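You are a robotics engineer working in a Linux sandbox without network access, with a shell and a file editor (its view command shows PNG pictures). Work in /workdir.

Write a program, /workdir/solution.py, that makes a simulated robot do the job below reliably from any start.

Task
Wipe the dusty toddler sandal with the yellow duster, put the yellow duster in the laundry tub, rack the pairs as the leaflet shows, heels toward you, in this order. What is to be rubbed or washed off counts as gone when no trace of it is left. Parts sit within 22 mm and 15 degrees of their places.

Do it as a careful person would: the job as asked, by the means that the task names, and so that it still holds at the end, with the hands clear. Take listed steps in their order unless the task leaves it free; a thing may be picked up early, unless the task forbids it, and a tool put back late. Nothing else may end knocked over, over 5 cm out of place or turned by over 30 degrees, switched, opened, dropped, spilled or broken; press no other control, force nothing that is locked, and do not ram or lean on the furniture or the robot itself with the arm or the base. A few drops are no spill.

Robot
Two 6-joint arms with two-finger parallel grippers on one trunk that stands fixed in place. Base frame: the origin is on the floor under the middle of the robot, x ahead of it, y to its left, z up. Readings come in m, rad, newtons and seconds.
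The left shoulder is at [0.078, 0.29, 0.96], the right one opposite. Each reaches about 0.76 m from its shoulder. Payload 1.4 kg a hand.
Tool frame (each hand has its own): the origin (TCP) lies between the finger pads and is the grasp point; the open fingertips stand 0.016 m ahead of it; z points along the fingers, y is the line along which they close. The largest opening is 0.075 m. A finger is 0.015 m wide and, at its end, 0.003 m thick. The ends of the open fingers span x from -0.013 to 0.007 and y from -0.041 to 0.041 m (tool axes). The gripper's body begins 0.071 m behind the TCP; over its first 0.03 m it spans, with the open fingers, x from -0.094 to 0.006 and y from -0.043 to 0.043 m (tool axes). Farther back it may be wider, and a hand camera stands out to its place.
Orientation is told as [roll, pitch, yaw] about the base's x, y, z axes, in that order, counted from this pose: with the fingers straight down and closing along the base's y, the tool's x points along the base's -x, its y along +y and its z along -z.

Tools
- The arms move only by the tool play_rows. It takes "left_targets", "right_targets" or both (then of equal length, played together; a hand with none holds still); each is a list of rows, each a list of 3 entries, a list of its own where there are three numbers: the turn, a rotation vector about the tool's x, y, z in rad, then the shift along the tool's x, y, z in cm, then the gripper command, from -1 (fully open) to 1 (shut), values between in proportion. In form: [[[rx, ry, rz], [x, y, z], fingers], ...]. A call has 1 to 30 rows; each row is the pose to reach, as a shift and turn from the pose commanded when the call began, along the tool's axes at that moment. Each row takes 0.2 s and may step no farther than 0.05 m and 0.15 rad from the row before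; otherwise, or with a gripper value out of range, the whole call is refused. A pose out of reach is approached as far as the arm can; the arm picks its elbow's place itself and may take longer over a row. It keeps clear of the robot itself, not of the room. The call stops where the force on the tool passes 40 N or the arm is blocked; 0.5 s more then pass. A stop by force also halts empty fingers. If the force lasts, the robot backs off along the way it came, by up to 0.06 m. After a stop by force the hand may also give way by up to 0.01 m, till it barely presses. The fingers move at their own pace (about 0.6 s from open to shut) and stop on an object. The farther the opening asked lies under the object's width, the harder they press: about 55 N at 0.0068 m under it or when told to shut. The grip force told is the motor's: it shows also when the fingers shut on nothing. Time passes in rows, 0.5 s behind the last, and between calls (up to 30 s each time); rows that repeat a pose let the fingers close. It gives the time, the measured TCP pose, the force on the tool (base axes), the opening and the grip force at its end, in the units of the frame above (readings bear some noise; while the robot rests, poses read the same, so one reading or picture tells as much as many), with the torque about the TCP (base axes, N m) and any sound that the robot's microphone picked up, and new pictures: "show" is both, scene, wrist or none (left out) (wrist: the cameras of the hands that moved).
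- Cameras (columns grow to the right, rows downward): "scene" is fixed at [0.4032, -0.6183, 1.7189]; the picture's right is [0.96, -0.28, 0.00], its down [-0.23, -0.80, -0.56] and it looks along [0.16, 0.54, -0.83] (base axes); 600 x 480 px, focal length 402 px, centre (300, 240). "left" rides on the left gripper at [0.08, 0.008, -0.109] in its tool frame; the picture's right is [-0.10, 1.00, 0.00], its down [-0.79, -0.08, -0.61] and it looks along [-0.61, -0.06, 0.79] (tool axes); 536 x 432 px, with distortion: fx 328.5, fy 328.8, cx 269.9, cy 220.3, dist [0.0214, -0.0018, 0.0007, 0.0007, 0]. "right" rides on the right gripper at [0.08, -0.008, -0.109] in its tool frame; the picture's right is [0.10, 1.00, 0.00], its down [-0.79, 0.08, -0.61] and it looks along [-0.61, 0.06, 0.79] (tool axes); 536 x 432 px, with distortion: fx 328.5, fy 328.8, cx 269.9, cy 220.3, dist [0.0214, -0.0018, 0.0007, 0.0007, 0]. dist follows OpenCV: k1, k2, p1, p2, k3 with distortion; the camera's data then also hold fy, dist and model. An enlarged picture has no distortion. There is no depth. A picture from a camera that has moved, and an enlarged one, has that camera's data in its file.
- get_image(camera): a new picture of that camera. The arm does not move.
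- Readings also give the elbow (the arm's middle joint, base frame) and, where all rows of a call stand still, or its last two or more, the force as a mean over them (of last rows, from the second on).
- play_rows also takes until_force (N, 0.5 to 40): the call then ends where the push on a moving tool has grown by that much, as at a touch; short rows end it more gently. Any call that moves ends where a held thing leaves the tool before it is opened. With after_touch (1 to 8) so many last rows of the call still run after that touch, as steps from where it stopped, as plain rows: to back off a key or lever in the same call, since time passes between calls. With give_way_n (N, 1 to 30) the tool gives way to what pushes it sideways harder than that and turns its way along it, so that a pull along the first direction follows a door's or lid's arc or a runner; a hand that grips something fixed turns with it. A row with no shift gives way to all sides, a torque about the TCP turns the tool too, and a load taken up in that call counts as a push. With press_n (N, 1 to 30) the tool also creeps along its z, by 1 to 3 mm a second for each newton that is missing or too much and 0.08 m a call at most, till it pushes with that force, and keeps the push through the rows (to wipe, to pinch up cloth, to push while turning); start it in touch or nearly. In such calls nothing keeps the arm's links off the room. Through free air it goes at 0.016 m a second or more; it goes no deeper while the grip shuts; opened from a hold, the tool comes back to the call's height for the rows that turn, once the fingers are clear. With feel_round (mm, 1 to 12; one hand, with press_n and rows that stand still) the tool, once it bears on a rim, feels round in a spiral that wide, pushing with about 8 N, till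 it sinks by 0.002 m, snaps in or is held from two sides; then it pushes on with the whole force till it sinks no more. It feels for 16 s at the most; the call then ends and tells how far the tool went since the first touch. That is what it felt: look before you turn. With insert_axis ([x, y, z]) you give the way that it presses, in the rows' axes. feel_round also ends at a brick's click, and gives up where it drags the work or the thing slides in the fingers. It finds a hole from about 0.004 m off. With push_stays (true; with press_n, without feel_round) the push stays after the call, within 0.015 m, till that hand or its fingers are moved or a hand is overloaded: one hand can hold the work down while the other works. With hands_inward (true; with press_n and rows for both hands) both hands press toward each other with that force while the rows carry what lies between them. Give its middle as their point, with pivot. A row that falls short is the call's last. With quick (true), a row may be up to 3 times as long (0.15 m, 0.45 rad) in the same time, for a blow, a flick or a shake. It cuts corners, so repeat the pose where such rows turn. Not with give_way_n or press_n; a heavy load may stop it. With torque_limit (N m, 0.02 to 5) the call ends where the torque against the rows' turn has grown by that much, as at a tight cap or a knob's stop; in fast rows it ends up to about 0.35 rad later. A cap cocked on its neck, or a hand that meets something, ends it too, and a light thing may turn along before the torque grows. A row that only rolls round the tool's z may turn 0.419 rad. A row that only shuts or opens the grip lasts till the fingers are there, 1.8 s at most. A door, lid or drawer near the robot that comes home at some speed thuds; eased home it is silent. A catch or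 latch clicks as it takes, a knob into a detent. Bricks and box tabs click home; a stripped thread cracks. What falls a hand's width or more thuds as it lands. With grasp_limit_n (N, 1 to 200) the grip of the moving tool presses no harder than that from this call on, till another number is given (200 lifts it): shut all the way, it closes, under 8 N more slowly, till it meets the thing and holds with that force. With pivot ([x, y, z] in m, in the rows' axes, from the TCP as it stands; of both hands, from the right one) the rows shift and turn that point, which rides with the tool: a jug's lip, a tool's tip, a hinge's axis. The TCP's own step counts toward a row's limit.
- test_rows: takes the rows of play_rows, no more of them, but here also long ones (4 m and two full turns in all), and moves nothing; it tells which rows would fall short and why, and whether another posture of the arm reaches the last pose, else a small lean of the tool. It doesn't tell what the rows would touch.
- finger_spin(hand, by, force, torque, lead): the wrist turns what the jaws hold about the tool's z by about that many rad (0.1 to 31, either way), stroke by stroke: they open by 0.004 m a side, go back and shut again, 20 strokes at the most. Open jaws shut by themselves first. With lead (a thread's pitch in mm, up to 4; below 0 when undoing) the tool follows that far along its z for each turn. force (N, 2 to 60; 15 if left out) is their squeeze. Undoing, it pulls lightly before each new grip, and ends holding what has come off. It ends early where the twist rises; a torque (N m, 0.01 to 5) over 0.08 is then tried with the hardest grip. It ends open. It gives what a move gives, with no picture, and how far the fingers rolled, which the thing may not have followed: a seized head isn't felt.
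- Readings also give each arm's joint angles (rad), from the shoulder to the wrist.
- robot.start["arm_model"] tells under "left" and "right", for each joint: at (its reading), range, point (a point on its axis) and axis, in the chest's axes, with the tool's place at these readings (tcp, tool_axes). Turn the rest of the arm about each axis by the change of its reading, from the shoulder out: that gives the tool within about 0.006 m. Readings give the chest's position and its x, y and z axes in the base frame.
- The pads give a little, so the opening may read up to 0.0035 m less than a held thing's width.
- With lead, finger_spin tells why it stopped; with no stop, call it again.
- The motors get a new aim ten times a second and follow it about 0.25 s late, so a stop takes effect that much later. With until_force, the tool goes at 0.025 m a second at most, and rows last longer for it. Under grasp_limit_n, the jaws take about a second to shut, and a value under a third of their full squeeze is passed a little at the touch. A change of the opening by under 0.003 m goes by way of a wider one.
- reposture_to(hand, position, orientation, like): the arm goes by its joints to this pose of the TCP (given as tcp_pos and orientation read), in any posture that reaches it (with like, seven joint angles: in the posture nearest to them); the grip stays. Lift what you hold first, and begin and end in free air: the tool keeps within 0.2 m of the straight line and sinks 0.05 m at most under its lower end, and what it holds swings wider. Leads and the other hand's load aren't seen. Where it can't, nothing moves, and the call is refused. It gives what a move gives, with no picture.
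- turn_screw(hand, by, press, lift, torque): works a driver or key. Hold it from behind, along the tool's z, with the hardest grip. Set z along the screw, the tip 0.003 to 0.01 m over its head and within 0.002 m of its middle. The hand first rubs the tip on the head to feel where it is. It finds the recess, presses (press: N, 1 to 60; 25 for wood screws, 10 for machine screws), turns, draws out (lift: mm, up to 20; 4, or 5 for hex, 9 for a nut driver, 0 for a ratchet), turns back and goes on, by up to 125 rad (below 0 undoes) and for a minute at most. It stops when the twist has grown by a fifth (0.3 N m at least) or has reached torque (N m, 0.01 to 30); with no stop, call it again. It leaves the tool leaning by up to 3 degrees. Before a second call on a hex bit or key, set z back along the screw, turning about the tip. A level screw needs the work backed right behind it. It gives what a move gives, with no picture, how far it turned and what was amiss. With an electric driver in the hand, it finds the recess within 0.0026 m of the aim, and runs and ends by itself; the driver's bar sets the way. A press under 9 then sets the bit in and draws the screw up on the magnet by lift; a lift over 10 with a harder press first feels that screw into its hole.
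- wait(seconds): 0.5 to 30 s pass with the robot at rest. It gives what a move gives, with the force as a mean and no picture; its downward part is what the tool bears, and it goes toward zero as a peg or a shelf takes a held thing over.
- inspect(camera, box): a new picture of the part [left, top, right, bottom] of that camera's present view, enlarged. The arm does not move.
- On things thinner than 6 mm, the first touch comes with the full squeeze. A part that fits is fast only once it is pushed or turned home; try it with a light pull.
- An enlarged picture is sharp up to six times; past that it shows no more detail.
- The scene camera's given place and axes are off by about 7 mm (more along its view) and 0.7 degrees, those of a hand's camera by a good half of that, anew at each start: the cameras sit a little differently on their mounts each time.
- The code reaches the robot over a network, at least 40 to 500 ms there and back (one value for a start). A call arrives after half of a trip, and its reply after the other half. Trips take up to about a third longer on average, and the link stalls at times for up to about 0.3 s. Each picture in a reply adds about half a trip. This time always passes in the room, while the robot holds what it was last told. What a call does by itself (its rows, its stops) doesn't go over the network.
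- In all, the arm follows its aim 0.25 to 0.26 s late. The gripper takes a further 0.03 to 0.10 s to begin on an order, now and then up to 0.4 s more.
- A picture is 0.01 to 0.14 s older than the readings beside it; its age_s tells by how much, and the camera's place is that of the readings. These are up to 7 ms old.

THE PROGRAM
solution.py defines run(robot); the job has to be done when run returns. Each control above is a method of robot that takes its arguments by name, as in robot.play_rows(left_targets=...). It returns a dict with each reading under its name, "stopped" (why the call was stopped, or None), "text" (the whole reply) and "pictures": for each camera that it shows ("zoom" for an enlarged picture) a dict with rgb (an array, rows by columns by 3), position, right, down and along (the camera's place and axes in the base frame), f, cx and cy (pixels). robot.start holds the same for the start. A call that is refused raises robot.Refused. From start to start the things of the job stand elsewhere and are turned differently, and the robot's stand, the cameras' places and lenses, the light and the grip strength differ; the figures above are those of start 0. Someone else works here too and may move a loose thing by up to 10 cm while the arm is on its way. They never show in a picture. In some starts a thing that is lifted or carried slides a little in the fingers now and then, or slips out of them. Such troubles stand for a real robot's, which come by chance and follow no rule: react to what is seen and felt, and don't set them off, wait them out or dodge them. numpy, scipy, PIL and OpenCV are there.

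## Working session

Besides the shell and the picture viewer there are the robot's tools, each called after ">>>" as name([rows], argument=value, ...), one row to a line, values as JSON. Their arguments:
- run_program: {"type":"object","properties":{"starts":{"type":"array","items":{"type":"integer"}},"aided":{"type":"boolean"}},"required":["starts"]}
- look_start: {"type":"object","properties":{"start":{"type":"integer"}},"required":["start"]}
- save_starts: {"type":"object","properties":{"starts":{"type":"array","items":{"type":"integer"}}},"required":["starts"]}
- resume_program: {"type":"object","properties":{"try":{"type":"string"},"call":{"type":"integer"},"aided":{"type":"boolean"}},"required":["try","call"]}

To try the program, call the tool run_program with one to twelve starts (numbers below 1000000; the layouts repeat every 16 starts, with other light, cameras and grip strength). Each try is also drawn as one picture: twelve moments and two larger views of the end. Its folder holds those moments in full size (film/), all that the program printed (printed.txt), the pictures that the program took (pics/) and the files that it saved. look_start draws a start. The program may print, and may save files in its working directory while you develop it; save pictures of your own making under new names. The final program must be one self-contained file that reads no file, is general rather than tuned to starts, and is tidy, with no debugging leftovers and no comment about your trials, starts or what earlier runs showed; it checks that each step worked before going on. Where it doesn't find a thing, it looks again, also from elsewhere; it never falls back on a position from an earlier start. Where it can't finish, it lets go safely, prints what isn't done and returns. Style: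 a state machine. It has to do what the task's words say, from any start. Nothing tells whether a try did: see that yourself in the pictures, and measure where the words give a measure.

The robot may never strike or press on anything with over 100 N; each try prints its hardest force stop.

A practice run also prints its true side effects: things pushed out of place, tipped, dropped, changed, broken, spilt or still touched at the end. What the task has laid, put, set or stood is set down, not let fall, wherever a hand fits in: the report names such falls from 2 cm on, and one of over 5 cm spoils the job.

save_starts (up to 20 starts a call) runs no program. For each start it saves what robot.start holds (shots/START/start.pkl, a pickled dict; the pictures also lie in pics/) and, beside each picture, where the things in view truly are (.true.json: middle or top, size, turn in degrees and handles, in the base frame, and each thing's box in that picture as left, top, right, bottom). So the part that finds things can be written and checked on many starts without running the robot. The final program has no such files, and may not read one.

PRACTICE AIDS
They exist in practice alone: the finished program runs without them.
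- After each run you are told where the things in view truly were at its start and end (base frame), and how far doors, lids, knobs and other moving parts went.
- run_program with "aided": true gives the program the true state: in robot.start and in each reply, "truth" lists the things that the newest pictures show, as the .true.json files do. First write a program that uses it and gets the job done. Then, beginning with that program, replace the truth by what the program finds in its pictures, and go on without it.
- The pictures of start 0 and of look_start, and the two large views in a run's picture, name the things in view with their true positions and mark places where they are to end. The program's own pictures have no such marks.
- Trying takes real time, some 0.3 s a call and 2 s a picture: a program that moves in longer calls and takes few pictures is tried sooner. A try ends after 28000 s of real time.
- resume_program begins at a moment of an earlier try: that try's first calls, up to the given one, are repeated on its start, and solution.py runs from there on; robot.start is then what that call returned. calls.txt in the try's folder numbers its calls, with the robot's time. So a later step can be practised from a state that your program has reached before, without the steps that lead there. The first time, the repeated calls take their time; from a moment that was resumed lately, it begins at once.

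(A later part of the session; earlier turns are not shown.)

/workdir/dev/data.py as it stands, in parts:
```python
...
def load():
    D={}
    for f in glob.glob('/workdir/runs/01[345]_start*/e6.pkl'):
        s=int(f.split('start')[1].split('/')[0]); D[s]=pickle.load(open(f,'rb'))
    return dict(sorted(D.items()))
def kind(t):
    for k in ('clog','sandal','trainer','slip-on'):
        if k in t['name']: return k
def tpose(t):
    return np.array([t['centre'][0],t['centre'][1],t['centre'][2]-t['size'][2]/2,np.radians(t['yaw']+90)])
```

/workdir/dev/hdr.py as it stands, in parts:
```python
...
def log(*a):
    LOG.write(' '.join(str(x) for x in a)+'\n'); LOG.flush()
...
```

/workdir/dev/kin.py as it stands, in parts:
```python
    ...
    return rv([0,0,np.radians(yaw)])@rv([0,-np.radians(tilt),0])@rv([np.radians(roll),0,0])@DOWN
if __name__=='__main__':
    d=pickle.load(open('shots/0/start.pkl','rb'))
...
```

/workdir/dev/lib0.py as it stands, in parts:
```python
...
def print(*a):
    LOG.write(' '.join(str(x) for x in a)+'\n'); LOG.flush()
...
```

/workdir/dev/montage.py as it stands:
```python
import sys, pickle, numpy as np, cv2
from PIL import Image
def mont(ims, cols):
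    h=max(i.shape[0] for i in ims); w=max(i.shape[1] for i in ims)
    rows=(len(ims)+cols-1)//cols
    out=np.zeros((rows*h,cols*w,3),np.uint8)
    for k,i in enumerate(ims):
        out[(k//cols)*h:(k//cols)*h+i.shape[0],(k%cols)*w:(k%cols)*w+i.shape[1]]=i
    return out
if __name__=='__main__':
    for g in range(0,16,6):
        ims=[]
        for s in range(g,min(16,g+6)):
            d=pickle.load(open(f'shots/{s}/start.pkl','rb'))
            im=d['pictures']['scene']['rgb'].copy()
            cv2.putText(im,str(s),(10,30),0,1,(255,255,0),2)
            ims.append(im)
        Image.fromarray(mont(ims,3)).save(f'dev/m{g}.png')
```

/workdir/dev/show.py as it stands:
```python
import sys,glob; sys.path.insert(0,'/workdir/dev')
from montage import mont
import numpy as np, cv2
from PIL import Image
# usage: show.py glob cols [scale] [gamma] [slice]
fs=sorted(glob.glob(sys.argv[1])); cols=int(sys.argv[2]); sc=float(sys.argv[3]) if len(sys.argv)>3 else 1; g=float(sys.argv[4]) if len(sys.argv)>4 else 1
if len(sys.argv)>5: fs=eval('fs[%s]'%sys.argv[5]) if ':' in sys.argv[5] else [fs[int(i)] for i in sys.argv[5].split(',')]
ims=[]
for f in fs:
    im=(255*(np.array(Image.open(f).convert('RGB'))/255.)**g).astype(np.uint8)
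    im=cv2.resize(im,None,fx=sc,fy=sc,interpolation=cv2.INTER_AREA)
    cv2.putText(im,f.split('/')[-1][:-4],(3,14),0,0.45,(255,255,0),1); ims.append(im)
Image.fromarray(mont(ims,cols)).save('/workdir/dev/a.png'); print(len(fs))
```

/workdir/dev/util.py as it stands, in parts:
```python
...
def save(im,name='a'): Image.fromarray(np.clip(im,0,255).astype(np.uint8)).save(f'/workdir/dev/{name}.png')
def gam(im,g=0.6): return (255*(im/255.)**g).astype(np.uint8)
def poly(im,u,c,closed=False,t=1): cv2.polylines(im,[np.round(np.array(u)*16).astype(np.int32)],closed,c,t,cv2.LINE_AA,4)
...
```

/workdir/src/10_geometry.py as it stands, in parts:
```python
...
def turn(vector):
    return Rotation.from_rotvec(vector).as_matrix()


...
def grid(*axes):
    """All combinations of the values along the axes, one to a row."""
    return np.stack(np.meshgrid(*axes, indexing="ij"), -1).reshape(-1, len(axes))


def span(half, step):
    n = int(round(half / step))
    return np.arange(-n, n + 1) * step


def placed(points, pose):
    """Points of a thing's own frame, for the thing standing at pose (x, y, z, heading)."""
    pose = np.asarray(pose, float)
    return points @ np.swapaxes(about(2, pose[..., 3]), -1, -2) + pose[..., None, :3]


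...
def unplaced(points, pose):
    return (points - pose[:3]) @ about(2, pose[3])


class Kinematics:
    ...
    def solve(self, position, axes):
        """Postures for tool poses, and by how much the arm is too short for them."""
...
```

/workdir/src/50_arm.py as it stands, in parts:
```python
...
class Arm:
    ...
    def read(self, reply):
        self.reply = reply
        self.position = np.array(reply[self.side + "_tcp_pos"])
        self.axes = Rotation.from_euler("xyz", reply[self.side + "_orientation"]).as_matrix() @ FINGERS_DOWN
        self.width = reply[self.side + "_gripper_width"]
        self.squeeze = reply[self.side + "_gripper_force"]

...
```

View /workdir/dev/a.png

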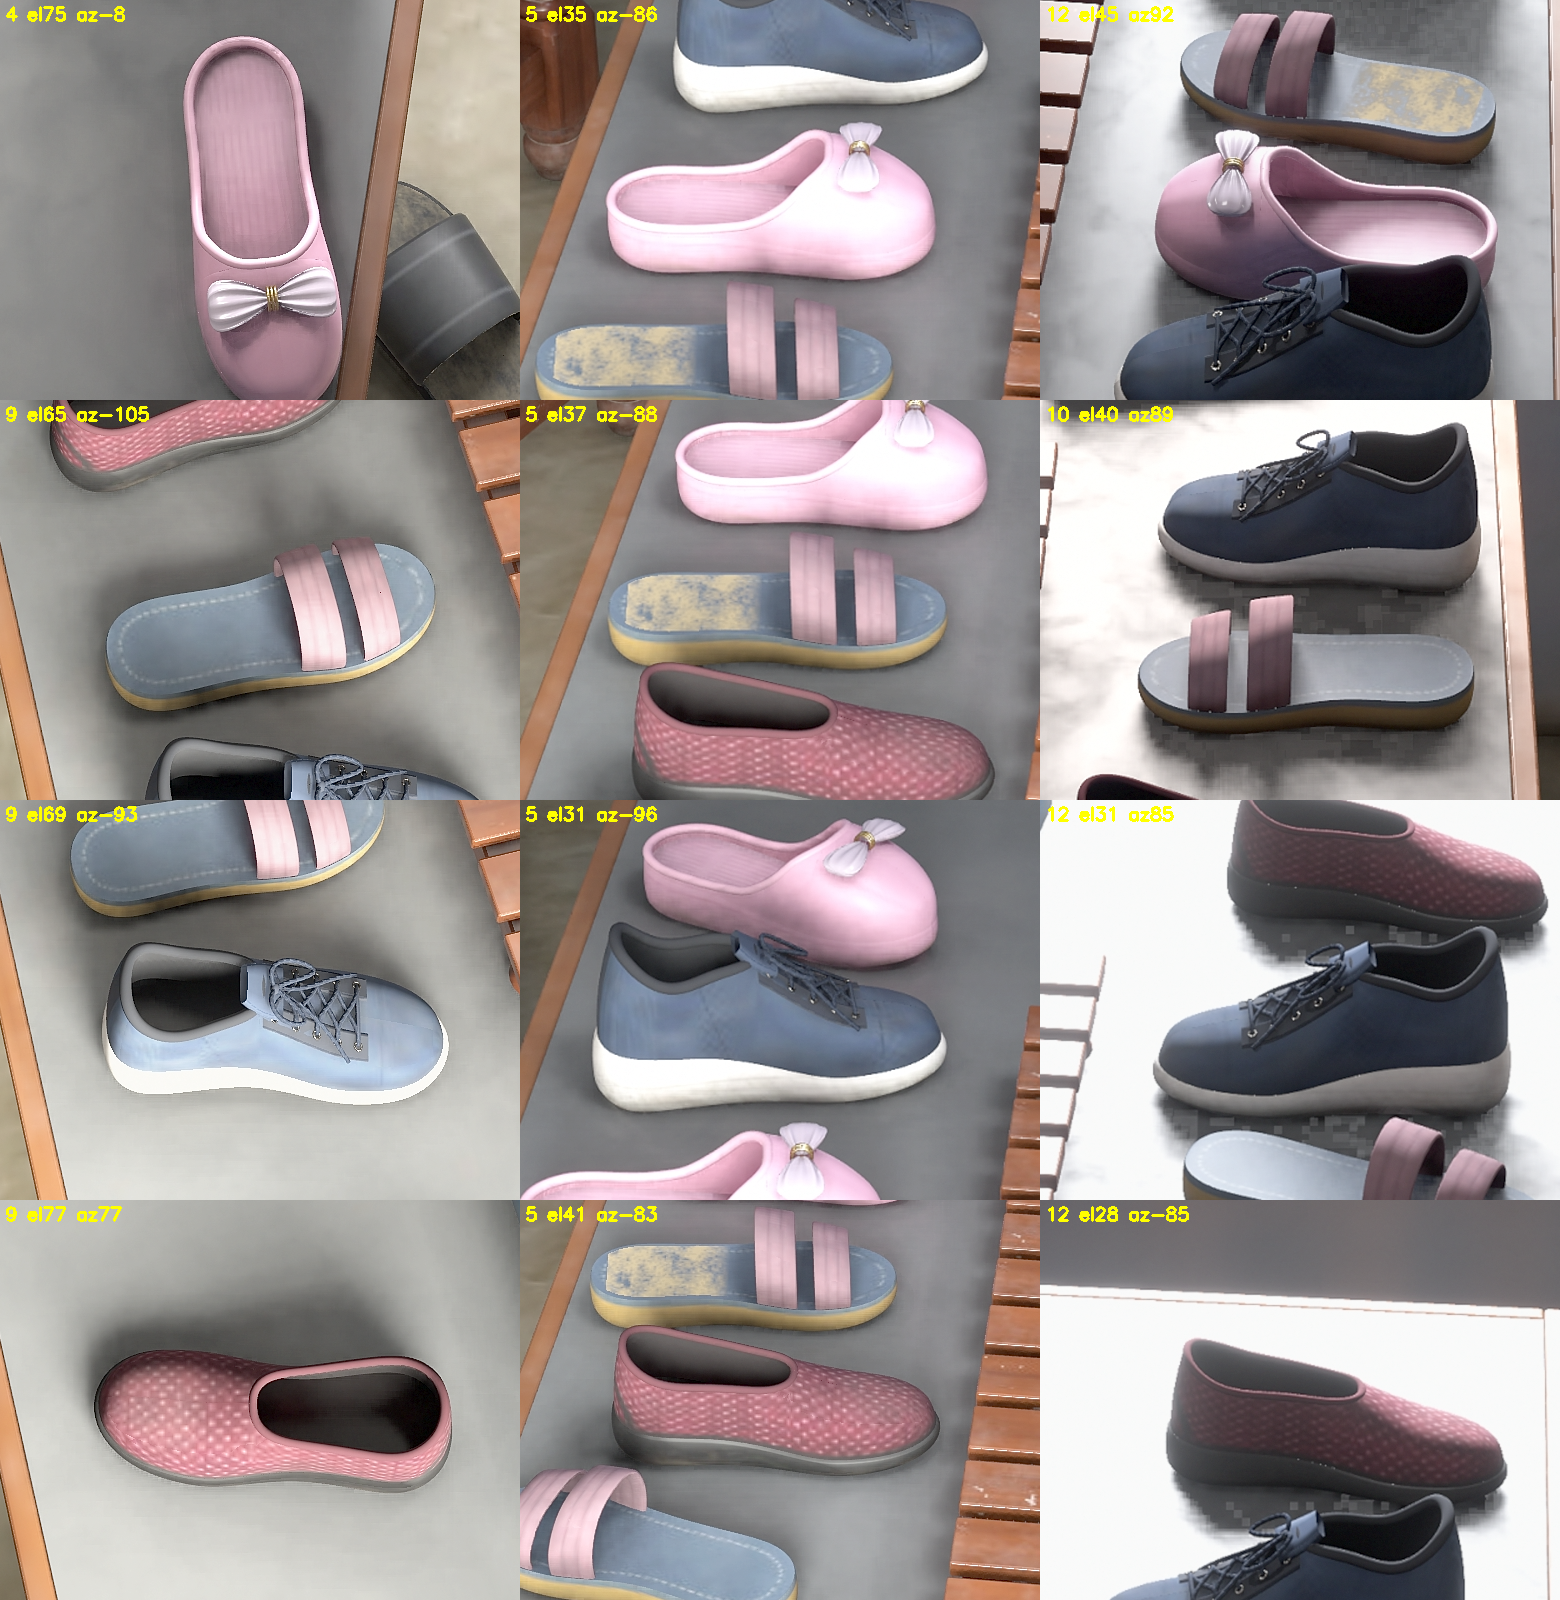

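```bash
cd /workdir && cat > src/20_shapes.py <<'EOF'
# ---------------------------------------------------------------- what the things look like

def covered(view, points, triangles, gap=0.004):
    """Which points lie behind one of the triangles, as the camera sees them."""
    at, depth = view.project(points)
    corner, far = view.project(triangles)
    near = (corner.max(1) > at.min(0)).all(1) & (corner.min(1) < at.max(0)).all(1) & (far.min(1) > 0.02)
    corner, far = corner[near], far[near]
    inside = ((at[:, None] >= corner.min(1)) & (at[:, None] <= corner.max(1))).all(2)
    p, t = np.nonzero(inside & (far.min(1) < depth[:, None] - gap))
    arms = corner[t] - at[p, None]
    b, c = np.roll(arms, -1, 1), np.roll(arms, -2, 1)
    share = b[..., 0] * c[..., 1] - b[..., 1] * c[..., 0]
    share /= share.sum(1, keepdims=True) + 1e-9
    hit = (share.min(1) > 0.01) & ((share * far[t]).sum(1) < depth[p] - gap)
    return np.isin(np.arange(len(points)), p[hit])


class Shape:
    """A surface of four-cornered faces. Each sheet is a grid of points with a colour for each band."""

    def __init__(self, sheets):
        points, faces, colours, count = [], [], [], 0
        for sheet, bands in sheets:
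            index = count + np.arange(sheet[..., 0].size).reshape(sheet.shape[:2])
            if np.allclose(sheet[:, 0], sheet[:, -1], atol=1e-5):
                index[:, -1] = index[:, 0]
            faces.append(np.stack([index[:-1, :-1], index[:-1, 1:], index[1:, 1:], index[1:, :-1]], -1).reshape(-1, 4))
            colours += [band for band in bands for _ in range(sheet.shape[1] - 1)]
            points.append(sheet.reshape(-1, 3))
            count += index.size
        self.points, self.faces = np.vstack(points), np.vstack(faces)
        self.colours = np.array([list(COLOURS).index(colour) for colour in colours])
        corners = self.points[self.faces]
        self.middles = corners.mean(1)
        self.normals = np.cross(corners[:, 2] - corners[:, 0], corners[:, 3] - corners[:, 1]) / 2
        self.triangles = np.vstack([corners[:, :3], corners[:, [0, 2, 3]]])
        sides = {}
        for number, face in enumerate(self.faces):
            for pair in zip(face, np.roll(face, 1)):
                sides.setdefault(tuple(sorted(pair)), []).append(number)
        self.edges = np.array(list(sides))
        self.sides = np.array([(f[0], f[-1]) for f in sides.values()])
        unit = self.normals / (np.linalg.norm(self.normals, axis=1, keepdims=True) + 1e-12)
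        first, second = self.sides.T
        self.sharp = ((first == second) | (self.colours[first] != self.colours[second])
                      | ((unit[first] * unit[second]).sum(1) < 0.1))

    def marks(self, view, pose, others):
        """What shows of the shape at this pose: faces with their shares of the picture, and edges."""
        rays = unplaced(view.eye, pose) - self.middles
        facing = (rays * self.normals).sum(1) / np.linalg.norm(rays, axis=1) ** 3
        outline = facing[self.sides[:, 0]] * facing[self.sides[:, 1]] < 0
        edges = self.edges[self.sharp | outline]
        points = placed(np.vstack([self.middles, self.points[edges].mean(1)]), pose)
        own = placed(self.triangles, pose)
        shown = ~covered(view, points, own)
        free = shown & ~covered(view, points, others) & view.shows(points)
        count = len(facing)
        area = np.abs(facing) / (np.abs(facing) * shown[:count]).sum()
        return np.flatnonzero(free[:count]), area[free[:count]], edges[free[count:]]


def ring(back, front, *sizes, count=28):
    """A closed curve round a shoe, from its ends, four half widths and five heights (mm, heel to toe)."""
    angle = np.linspace(0, 2 * np.pi, count + 1)
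    along = (1 - np.cos(angle)) / 2
    stations = np.array([0.15, 0.4, 0.65, 0.85])
    width = CubicSpline(stations, sizes[:4] / (2 * np.sqrt(stations * (1 - stations))))(np.clip(along, 0.05, 0.95))
    height = CubicSpline(np.linspace(0, 1, 5), sizes[4:])(along)
    return np.stack([back + along * (front - back), -np.sin(angle) * width, height], -1) / 1000


def arch(along, half_width, foot, top):
    angle = np.linspace(0, np.pi, 11)
    return np.stack([np.full(11, along), half_width * np.cos(angle),
                     foot + (top - foot) * np.abs(np.sin(angle)) ** 0.8], -1) / 1000


def shoe_shape(rings, bands, straps=()):
    rings = np.array([ring(*row) for row in rings])
    sheets = [(np.concatenate([rings, rings[-1:] * [1, 0, 1]]), bands)]
    return Shape(sheets + [(np.array([arch(*back), arch(*front)]), ["pink"]) for back, front in straps])


EOF
cat > src/30_vision.py <<'EOF'
# ---------------------------------------------------------------- reading pictures

class View:
    """A picture and the camera that took it."""

    def __init__(self, picture):
        self.rgb, self.f = np.ascontiguousarray(picture["rgb"]), float(picture["f"])
        self.centre = np.array([picture["cx"], picture["cy"]], float)
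        self.eye = np.array(picture["position"], float)
        self.axes = Rotation.from_matrix(np.stack([picture[k] for k in ("right", "down", "along")], 1)).as_matrix()
        self.size = np.array(self.rgb.shape[1::-1])
        if picture.get("dist") is not None:
            lens = np.array([[self.f, 0, self.centre[0]], [0, picture["fy"], self.centre[1]], [0, 0, 1]])
            self.rgb = cv2.undistort(self.rgb, lens, np.array(picture["dist"]), None, lens * [[1], [1], [1]])

    def project(self, points):
        local = (points - self.eye) @ self.axes
        depth = np.maximum(local[..., 2], 0.01)
        return self.centre + self.f * local[..., :2] / depth[..., None], depth

    def shows(self, points):
        at = self.project(points)[0]
        return ((at > 3) & (at < self.size - 4)).all(-1)

    def onto(self, pixels, height):
        rays = np.concatenate([(pixels - self.centre) / self.f, np.ones_like(pixels[..., :1])], -1) @ self.axes.T
        return self.eye + rays * ((height - self.eye[2]) / np.minimum(rays[..., 2], -1e-3))[..., None]
EOF
cat > dev/fitshape.py <<'EOF'
import sys,os; sys.path.insert(0,'/workdir/dev')
from util import *; from data import *
COLOURS=dict.fromkeys(['pink','red','blue','steel','white','black','tan','wood','aqua','yellow'])
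for f in ('10_geometry','20_shapes','30_vision'): exec(open(f'/workdir/src/{f}.py').read())
INIT={
'clog':([(-67,67,19,19,24,23,0,0,0,0,2),(-70,70,22.5,22,27,25,9,9,9,10,12),(-70,68,22.5,22,26.5,24,17,17,18,22,25),(-70,52,21.5,22,24,21,23,22,25,33,38),(-70,20,18,22,22,19,26,25,26,32,46),(-67,16,15.5,19,19,16,25,24,25,31,44),(-65,55,16,18,21,18,12,12,11,11,11)],['pink']*7,[]),
'sandal':([(-69,69,20,20,25,22,0,0,0,0,3),(-72,72,22.5,22.5,27.5,24,6,6,6,6,8),(-72,72,22.5,22.5,27.5,24,12,12,11,11,12),(-70,70,21,21,26,23,16,15,14,13,15)],['tan','tan','steel','steel'],[((8,26,13,46),(26,27,13,44)),((34,27,13,41),(52,23,13,36))]),
'trainer':([(-70,68,19,19,23,20,1,0,0,1,7),(-73,73,22,21,26,23,9,8,7,7,11),(-72,72,21,20,25,22,21,20,16,13,16),(-71,66,20,20,23,20,38,36,31,27,27),(-69,30,17,19,17,13,55,48,46,46,44),(-66,-5,13,16,15,11,68,60,54,56,64),(-62,-10,10,13,12,9,67,59,53,55,62),(-64,30,14,16,17,15,24,24,22,20,18)],['white','white','blue','blue','blue','black','black','black'],[]),
'slip-on':([(-69,68,18,18,22,19,1,0,0,1,5),(-72,72,21,20,25,22,6,6,5,5,8),(-71,70,20.5,19.5,24,21,15,14,11,10,12),(-70,65,20,19,22,19,30,28,25,23,22),(-69,35,17,18.5,18,14,43,40,37,35,34),(-67,4,13,16,15,12,53,49,45,44,46),(-64,1,11,14,13,10,52,48,44,43,45),(-65,30,14,16,17,15,16,16,15,14,14)],['black','black','red','red','red','red','black','black'],[])}
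def pack(k): r,b,s=INIT[k]; return np.r_[np.ravel(r),np.ravel(s)].astype(float)
def unpack(k,v):
    r,b,s=INIT[k]; n=len(r)*11
    return v[:n].reshape(-1,11),b,v[n:].reshape(-1,2,4)
def verts(k,v):
    r,b,s=unpack(k,v); R=np.array([ring(*x) for x in r]); P=[np.concatenate([R,R[-1:]*[1,0,1]]).reshape(-1,3)]
    for a,c in s: P+= [arch(*a),arch(*c)]
    return np.vstack(P)
def grad(view,sig):
    L=cv2.GaussianBlur(np.log(view.rgb.astype(np.float32)+15),(0,0),sig)
    l=L.mean(2,keepdims=True); F=np.concatenate([l,2.5*(L-l)],2)
    return cv2.Sobel(F,-1,1,0)/8*sig,cv2.Sobel(F,-1,0,1)/8*sig
def samp(im,u):
    sh=u.shape[:-1]; u=u.reshape(-1,2).astype(np.float32); n=len(u); u=np.pad(u,((0,-n%1000),(0,0))).reshape(-1,1000,2)
    return cv2.remap(im,u,None,cv2.INTER_LINEAR).reshape(-1,im.shape[2])[:n].reshape(*sh,-1)
def estr(G,u,n):
    gx,gy=samp(G[0],u),samp(G[1],u)
    a=np.linalg.norm(gx*n[...,:1]+gy*n[...,1:],axis=-1); t=np.linalg.norm(-gx*n[...,1:]+gy*n[...,:1],axis=-1)
    a=np.maximum(a-t,0); return a/(a+0.06)
def edges2d(view,P,E,pose):
    u=view.project(placed(P,pose))[0]; m=u[E].mean(1); d=u[E[:,1]]-u[E[:,0]]; l=np.linalg.norm(d,axis=1)+1e-9
    return m,np.stack([-d[:,1],d[:,0]],1)/l[:,None],l
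def views():
    D=load(); V=[]
    for s in D:
        allt=[t for t,c in D[s]['shoes']]
        for t,c in D[s]['shoes']: V.append(dict(s=s,k=kind(t),t=t,view=View(c),pose=tpose(t),others=[(kind(o),tpose(o)) for o in allt if o is not t],hand=None))
    return V
def draw(view,P,E,pose,im=None,col=(0,255,0)):
    im=gam(view.rgb,0.7).copy() if im is None else im; u=view.project(placed(P,pose))[0]
    for e in E: poly(im,u[e],col)
    return im
if __name__=='__main__':
    V=views(); par={k:pack(k) for k in INIT}; S={k:shoe_shape(*unpack(k,par[k])) for k in INIT}
    for v in V:
        v['c0']=v['view'].centre.copy(); v['mm']=v['view'].f/v['view'].project(v['pose'][:3])[1]/1000
        v['oth']=lambda v=v: np.vstack([placed(S[k].triangles,p) for k,p in v['others']])
        E=S[v['k']].marks(v['view'],v['pose'],v['oth']())[2]; m,n,l=edges2d(v['view'],S[v['k']].points,E,v['pose'])
        G=grad(v['view'],1.5*v['mm']); o=grid(span(22,1),span(22,1))*v['mm']
        sc=(estr(G,m+o[:,None],n)*l).sum(1)/l.sum(); v['view'].centre=v['c0']+o[sc.argmax()]
    for s in range(16): print(s,np.round([(v['view'].centre-v['c0'])/v['mm'] for v in V if v['s']==s]).astype(int).tolist())
    pickle.dump([v['view'].centre for v in V],open('/workdir/dev/shifts.pkl','wb'))
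    ims=[]
    for k in INIT:
        for v in [v for v in V if v['k']==k and v['s'] in (5,8)]:
            ims.append(draw(v['view'],S[k].points,S[k].marks(v['view'],v['pose'],v['oth']())[2],v['pose'])[60:420,60:540])
    save(mont(ims,4))
EOF
time python3 dev/fitshape.py
```

```text
0 [[-6, 8], [0, 10], [-3, 11], [-3, 7], [-4, 5], [-2, 11], [-7, 6], [-3, 11]]
1 [[6, 21], [5, 21], [4, 21], [6, 22], [5, 22], [2, 17], [-1, 22], [4, 22]]
2 [[-15, -3], [-10, -4], [-17, -4], [-14, -5], [-12, -3], [-12, -4], [-12, -10], [-12, -5]]
3 [[-8, 1], [-8, 2], [-9, 2], [-7, 4], [-6, 4], [-12, 1], [-3, 4], [-7, 5]]
4 [[2, 6], [-1, 6], [-1, 6], [3, 5], [3, 6], [-1, 4], [0, 8], [1, 5]]
5 [[-5, -5], [-3, -3], [-7, -1], [2, -5], [1, -8], [-5, -3], [6, -11], [-2, -3]]
6 [[6, -3], [6, -4], [9, -10], [5, -1], [3, 0], [6, -6], [-1, 5], [1, -1]]
7 [[-8, -7], [-4, -6], [-8, -7], [-10, -4], [-8, -4], [-9, -6], [-8, -8], [-7, -2]]
8 [[21, -4], [19, -4], [19, -3], [22, -8], [20, -10], [18, -6], [22, -9], [19, -7]]
9 [[3, 4], [7, 7], [6, 11], [3, 3], [5, 1], [6, 7], [5, 4], [6, 7]]
10 [[4, 20], [0, 18], [0, 12], [4, 21], [2, 22], [0, 15], [16, -11], [2, 22]]
11 [[1, 9], [-2, 12], [-2, 13], [-3, 9], [-3, 8], [2, 9], [-3, 11], [1, 11]]
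12 [[11, 6], [7, 11], [4, 15], [9, 4], [11, 4], [8, 7], [14, 6], [9, 7]]
13 [[5, 6], [9, 7], [9, 10], [5, 5], [6, 1], [8, 8], [5, 3], [7, 6]]
14 [[-6, -4], [-6, 9], [-12, 3], [-6, -8], [-8, -9], [-8, -2], [-9, -10], [-9, -7]]
15 [[1, -7], [0, -2], [-6, -4], [5, -10], [6, -9], [-4, -8], [7, -8], [-1, -6]]
real	0m13.022s
user	0m12.474s
sys	0m1.382s
```

View /workdir/dev/a.png

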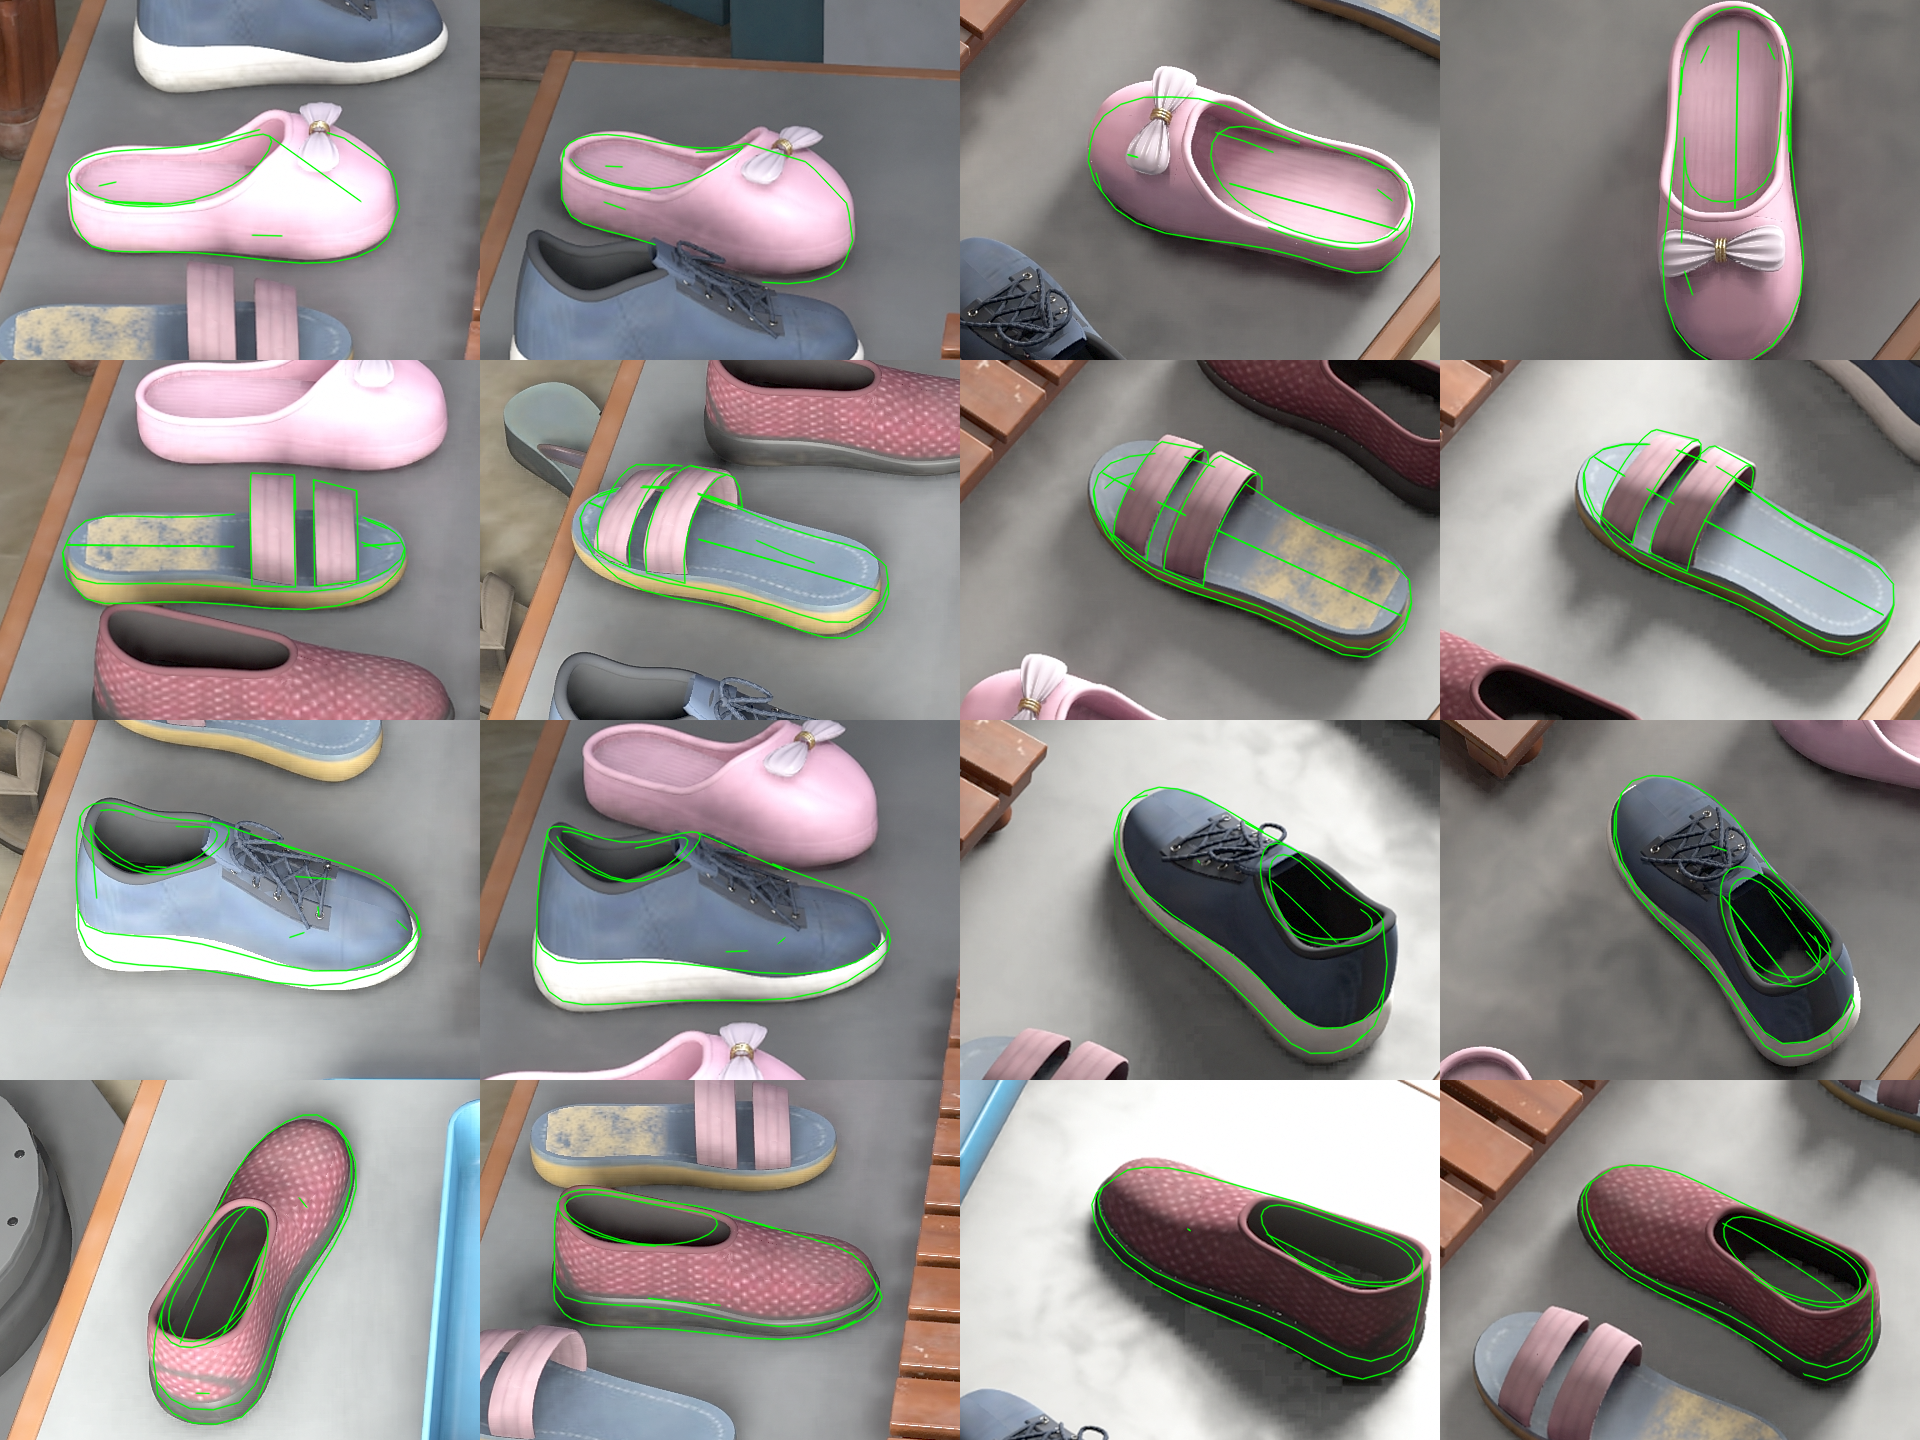

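```bash
cd /workdir && python3 - <<'EOF'
import re
p='src/20_shapes.py'; s=open(p).read()
s=s.replace("hit = (share.min(1) > 0.01)","hit = (share.min(1) > -1e-4)")
s=s.replace("""            if np.allclose(sheet[:, 0], sheet[:, -1], atol=1e-5):
                index[:, -1] = index[:, 0]
""","")
s=s.replace("""        self.points, self.faces = np.vstack(points), np.vstack(faces)
""","""        self.points = np.vstack(points)
        _, kept, same = np.unique(self.points.round(6) + 0.0, axis=0, return_index=True, return_inverse=True)
        self.faces = kept[same.ravel()][np.vstack(faces)]
""")
s=s.replace("""                sides.setdefault(tuple(sorted(pair)), []).append(number)""","""                if pair[0] != pair[1]:
                    sides.setdefault(tuple(sorted(pair)), []).append(number)""")
open(p,'w').write(s)
EOF
cat > dev/fitshape2.py <<'EOF'
exec(open('/workdir/dev/fitshape.py').read().split("if __name__")[0])
import scipy.sparse as sp, scipy.sparse.linalg as spl
V=views(); sh=pickle.load(open('/workdir/dev/shifts.pkl','rb'))
KN=np.linspace(-.075,.075,6)
def bend(P,a):   # lateral offset of the centre line by station, at the sole and at 50 mm
    lo=CubicSpline(KN,a[:6])(P[:,0]); hi=CubicSpline(KN,a[6:])(P[:,0]); w=np.clip(P[:,2]/0.05,0,1.2)
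    return (lo*(1-w)+hi*w)/1000
def allverts(k,v,sign):
    P=verts(k,v[:-12]); P[:,1]+=sign*bend(P,v[-12:]); return P
def build(k,v,sign):
    S=shoe_shape(*unpack(k,v[:-12])); S.points=allverts(k,v,sign); c=S.points[S.faces]
    S.middles=c.mean(1); S.normals=np.cross(c[:,2]-c[:,0],c[:,3]-c[:,1])/2; S.triangles=np.vstack([c[:,:3],c[:,[0,2,3]]]); return S
par={k:np.r_[pack(k),np.zeros(12)] for k in INIT}; p0={k:par[k].copy() for k in par}
for v,c in zip(V,sh):
    w=v['view']; v['mm']=w.f/w.project(v['pose'][:3])[1]/1000; v['sh']=(c-w.centre)/v['mm']; v['eye0']=w.eye.copy(); v['ax0']=w.axes.copy()
    mate=[p for k,p in v['others'] if k==v['k']][0]; v['sign']=1 if v['pose'][1]>mate[1] else -1
    v['G']=[g.astype(np.float16) for g in grad(w,0.6*v['mm'])]; v['dp']=np.zeros(3)
cam={}
for s in range(16):
    m=np.median([v['sh'] for v in V if v['s']==s],0); d=np.median([v['view'].project(v['pose'][:3])[1] for v in V if v['s']==s])
    cam[s]=np.array([0,0,0,m[1]/d/1000,-m[0]/d/1000,0])
def setcam(v,c): v['view'].eye=v['eye0']+c[:3]; v['view'].axes=v['ax0']@turn(c[3:])
def vp(v): return v['pose']+[v['dp'][0],v['dp'][1],0,v['dp'][2]]
off={}; n=0
for k in par: off[k]=n; n+=len(par[k])
for s in cam: off[s]=n; n+=6
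for v in V: v['o']=n; n+=3
for it,R in enumerate([9,8,7,6,5,5,4,4,3,3,2.5,2.5,2,2,2,2]):
    S={(k,g):build(k,par[k],g) for k in par for g in (1,-1)}
    dP={(k,g):np.array([allverts(k,par[k]+np.eye(len(par[k]))[i]*.1,g)-S[k,g].points for i in range(len(par[k]))])*10 for k,g in S}
    H=np.zeros((n,n)); b=np.zeros(n); tot=[]; flips=0
    for v in V:
        setcam(v,cam[v['s']]); w=v['view']; pose=vp(v); oth=np.vstack([placed(S[k,1].triangles,p) for k,p in v['others']]); G=[g.astype(np.float32) for g in v['G']]
        sp_=S[v['k'],v['sign']]; E=sp_.marks(w,pose,oth)[2]; m,nr,l=edges2d(w,sp_.points,E,pose)
        o=span(R,0.25); e=estr(G,m+(o*v['mm'])[:,None,None]*nr,nr); ew=e*np.exp(-.5*(o/(R*.6))**2)[:,None]; i=ew.argmax(0); r=o[i]; q=e[i,np.arange(len(i))]
        wt=(l/v['mm']/6)*q**2/(1+(r/(R/3))**2); tot.append((estr(G,m,nr)*l).sum()/l.sum())
        def f(P,pose): return (w.project(placed(P[...,E,:].mean(-2),pose))[0]*nr).sum(-1)/v['mm']
        f0=f(sp_.points,pose); J=[(f(sp_.points+dP[v['k'],v['sign']]*.1,pose)-f0)*10]
        for j in range(6):
            setcam(v,cam[v['s']]+np.eye(6)[j]*1e-4); J.append([(f(sp_.points,pose)-f0)*1e4])
        setcam(v,cam[v['s']])
        for j in (0,1,3): J.append([(f(sp_.points,pose+np.eye(4)[j]*1e-4)-f0)*1e4])
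        J=np.vstack(J); idx=np.r_[off[v['k']]+np.arange(len(par[v['k']])),off[v['s']]+np.arange(6),v['o']+np.arange(3)]
        H[np.ix_(idx,idx)]+=(J*wt)@J.T; b[idx]+=(J*wt)@r
    def prior(i,val,sig): H[i,i]+=1/sig**2; b[i]-=val/sig**2
    for k in par:
        sig=np.full(len(par[k]),2.5); sig[6:10]=0.1
        prior(off[k]+np.arange(len(par[k])),par[k]-p0[k],sig); i=off[k]+np.arange(len(par[k])); H[i,i]+=0.5
    for s in cam: prior(off[s]+np.arange(6),cam[s],np.array([.006]*3+[.01]*3))
    for v in V: prior(v['o']+np.arange(3),v['dp'],np.array([.0003,.0003,.005]))
    x=np.linalg.solve(H,b)
    for k in par: par[k]+=x[off[k]:off[k]+len(par[k])]
    for s in cam: cam[s]+=x[off[s]:off[s]+6]
    for v in V: v['dp']+=x[v['o']:v['o']+3]
    print(it,np.round([np.mean([t for t,v in zip(tot,V) if v['k']==k]) for k in par],3),flush=True)
pickle.dump((par,cam),open('/workdir/dev/fit.pkl','wb'))
for k in par: print(k,par[k][-12:].round(1))
S={(k,g):build(k,par[k],g) for k in par for g in (1,-1)}; ims=[]
for k in INIT:
    for v in [v for v in V if v['k']==k and v['s'] in (5,8)]:
        setcam(v,cam[v['s']]); oth=np.vstack([placed(S[k,1].triangles,p) for k,p in v['others']]); s_=S[k,v['sign']]
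        ims.append(draw(v['view'],s_.points,s_.marks(v['view'],vp(v),oth)[2],vp(v))[60:420,60:540])
save(mont(ims,4))
for k in par:
    out=[]
    for v in V:
        if v['k']!=k: continue
        setcam(v,cam[v['s']]); oth=np.vstack([placed(S[k,1].triangles,p) for k,p in v['others']]); G=[g.astype(np.float32) for g in v['G']]; sc=[]
        for g in (v['sign'],-v['sign']):
            E=S[k,g].marks(v['view'],v['pose'],oth)[2]; P=v['pose']+grid(span(.002,.0005),span(.003,.0005),[0],span(.04,.01))
            m,nr,l=edges2d(v['view'],S[k,g].points,E,v['pose']); u=v['view'].project(placed(S[k,g].points[E].mean(1),P))[0]; sc.append(((estr(G,u,nr)*l).sum(1)/l.sum()).max())
        out.append((v['s'],v['sign'],int(100*(sc[0]-sc[1]))))
    print(k,[o[2] for o in sorted(out)])
EOF
time python3 dev/fitshape2.py
```

```text
0 [0.41  0.476 0.402 0.458]
1 [0.547 0.663 0.518 0.568]
2 [0.602 0.728 0.6   0.643]
3 [0.633 0.737 0.643 0.679]
4 [0.63  0.739 0.663 0.69 ]
5 [0.644 0.739 0.673 0.695]
6 [0.648 0.738 0.672 0.699]
7 [0.649 0.739 0.675 0.706]
8 [0.654 0.739 0.676 0.705]
9 [0.655 0.74  0.676 0.711]
10 [0.655 0.739 0.676 0.71 ]
11 [0.655 0.739 0.675 0.711]
12 [0.654 0.739 0.678 0.712]
13 [0.654 0.74  0.675 0.711]
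14 [0.656 0.74  0.677 0.711]
15 [0.657 0.74  0.679 0.71 ]
clog [-0.5 -0.1 -1.4 -1.4  1.2  2.1 -1.  -0.2 -0.9 -0.7  0.9  1.6]
sandal [ 0.2  0.4  1.4  1.4 -0.7 -2.2  0.6  0.5  1.2  1.1 -1.1 -1.1]
trainer [-0.1 -0.1 -0.6 -0.7  0.9  2.1  0.1 -0.5 -1.4 -2.3  0.3  0.8]
slip-on [-0.3 -0.3 -1.1 -1.   1.   2.2 -0.2 -0.2 -1.1 -1.   1.   0.7]
clog [9, 4, 3, 9, 6, 7, 7, 8, 8, 8, 3, 3, 6, 10, 9, 15, 7, 11, 9, 5, 7, 9, 3, 11, 6, 12, 7, 1, 7, 9, 6, 10]
sandal [12, 11, 10, 8, 9, 10, 9, 10, 11, 9, 11, 8, 13, 9, 10, 10, 13, 11, 12, 11, 11, 8, 13, 10, 7, 10, 5, 7, 11, 8, 10, 9]
trainer [12, 5, 11, 8, 13, 3, 13, 3, 12, 11, 11, 7, 12, 9, 9, 7, 10, 6, 14, 7, 9, 7, 6, 6, 8, 11, 12, 4, 5, 9, 6, 12]
slip-on [10, 6, 6, 6, 9, 7, 8, 5, 3, 5, 11, 3, 4, 6, 8, 4, 4, 8, 11, 6, 3, 7, 2, 5, 4, 5, 9, 7, 3, 6, 6, 6]
real	1m45.450s
user	2m22.908s
sys	0m4.771s
```

View /workdir/dev/a.png

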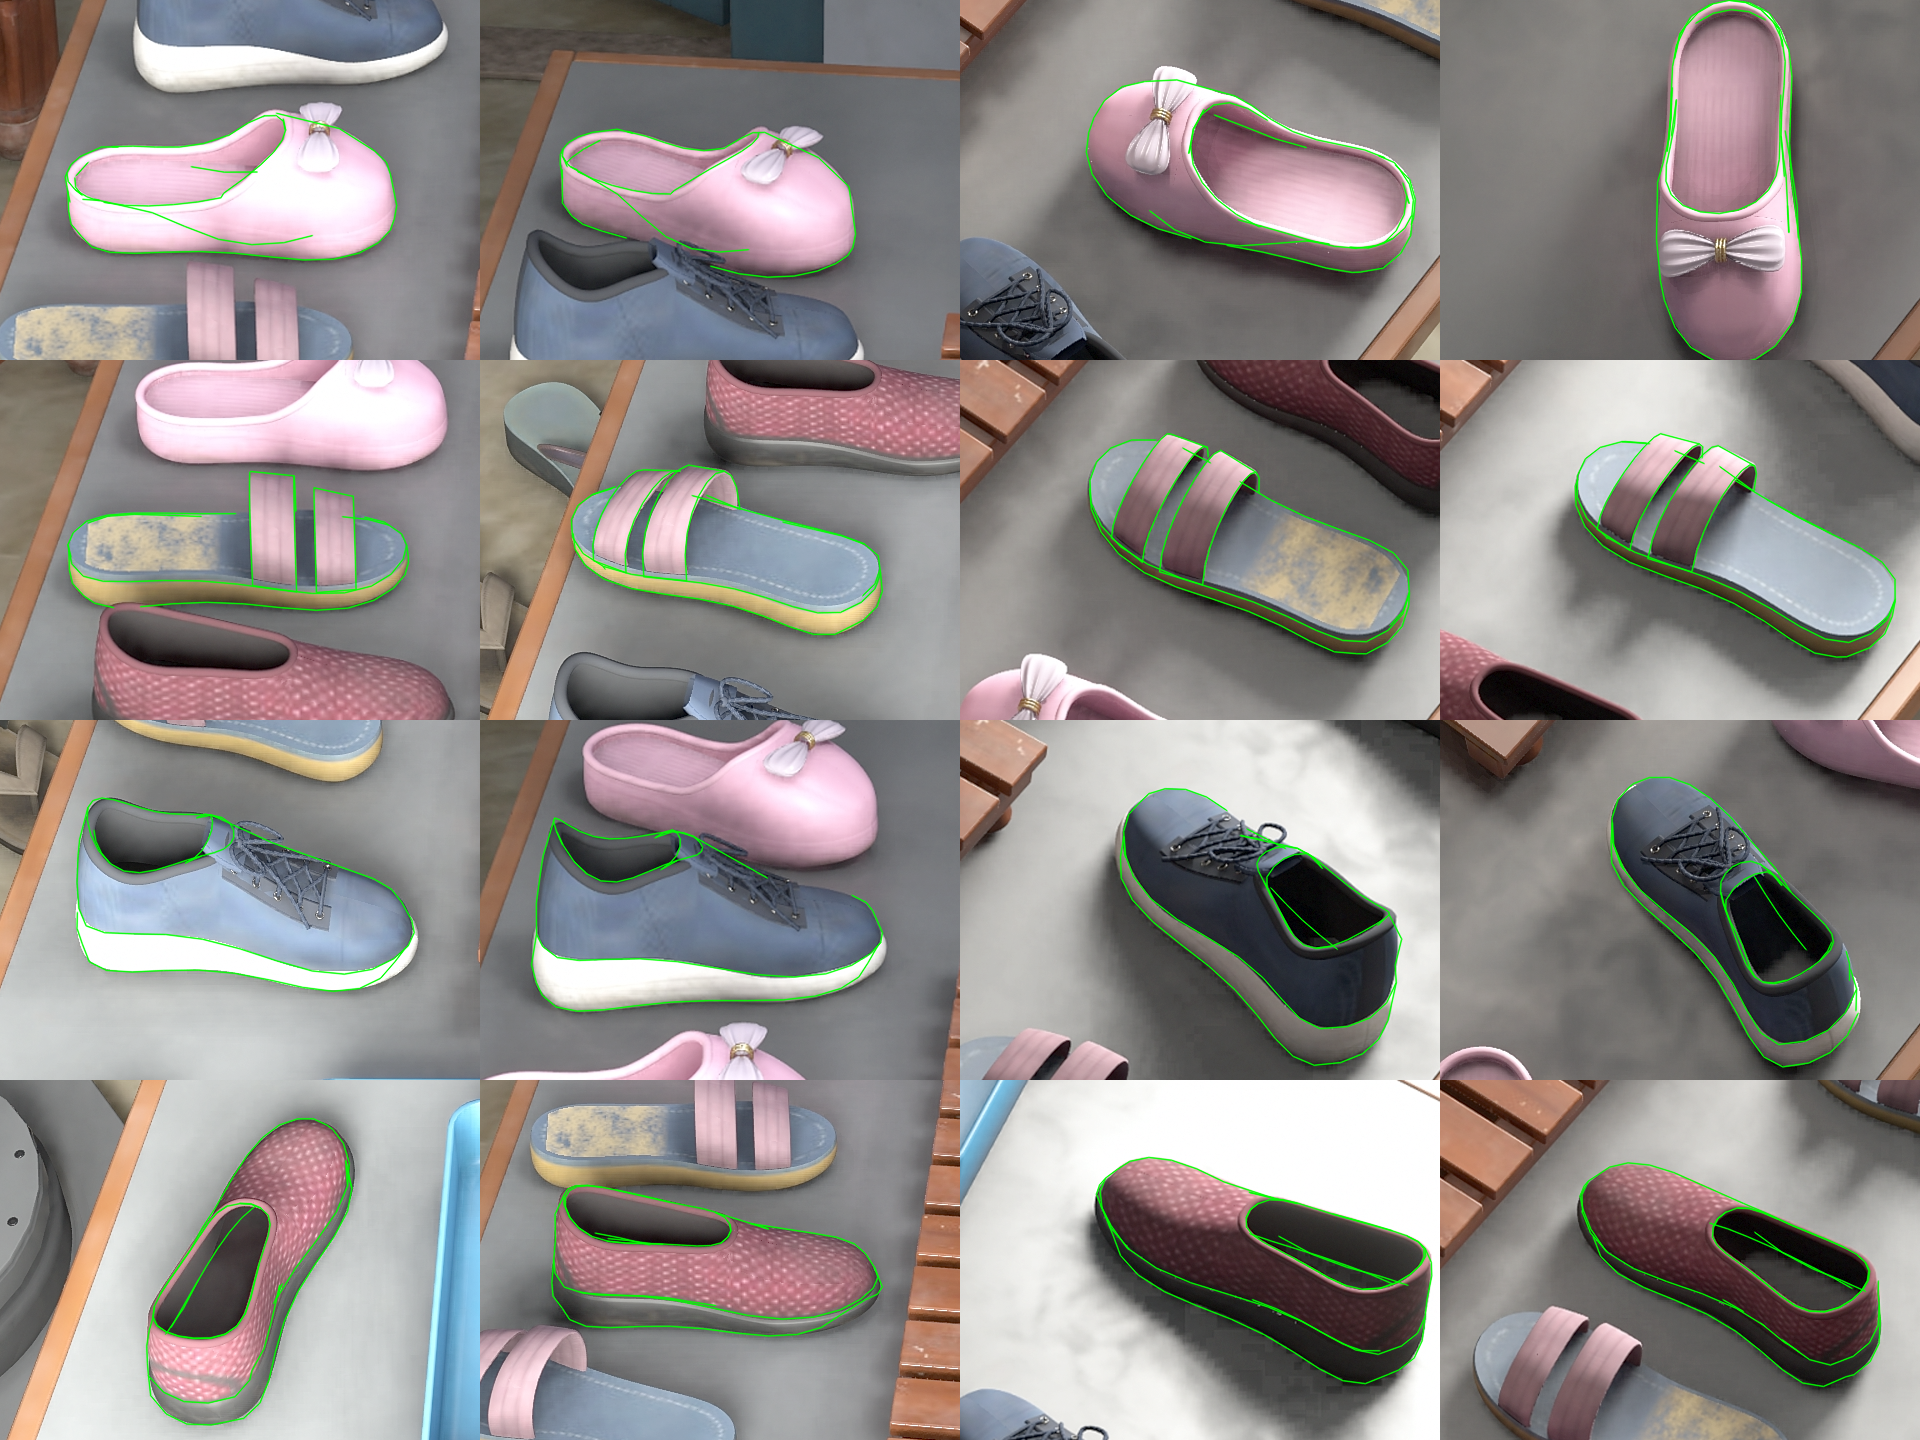

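```bash
cd /workdir
ls runs/003_start8/pics runs/005_start8/pics; python3 dev/show.py 'runs/003_start8/pics/*zoom*.png' 4 0.8 0.8
```

```text
runs/003_start8/pics:
000_left.json
000_left.png
000_right.json
000_right.png
000_scene.json
000_scene.png
001_zoom.json
001_zoom.png
002_zoom.json
002_zoom.png
003_zoom.json
003_zoom.png
004_zoom.json
004_zoom.png
005_zoom.json
005_zoom.png
006_zoom.json
006_zoom.png
007_zoom.json
007_zoom.png
008_zoom.json
008_zoom.png
009_zoom.json
009_zoom.png
010_zoom.json
010_zoom.png
011_zoom.json
011_zoom.png
012_zoom.json
012_zoom.png
013_zoom.json
013_zoom.png
014_zoom.json
014_zoom.png
015_zoom.json
015_zoom.png

runs/005_start8/pics:
000_left.json
000_left.png
000_right.json
000_right.png
000_scene.json
000_scene.png
001_left.json
001_left.png
002_zoom.json
002_zoom.png
003_right.json
003_right.png
005_zoom.json
005_zoom.png
006_left.json
006_left.png
007_zoom.json
007_zoom.png
008_right.json
008_right.png
009_zoom.json
009_zoom.png
010_left.json
010_left.png
012_zoom.json
012_zoom.png
013_right.json
013_right.png
014_zoom.json
014_zoom.png
016_left.json
016_left.png
018_zoom.json
018_zoom.png
019_left.json
019_left.png
020_zoom.json
020_zoom.png
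15
```

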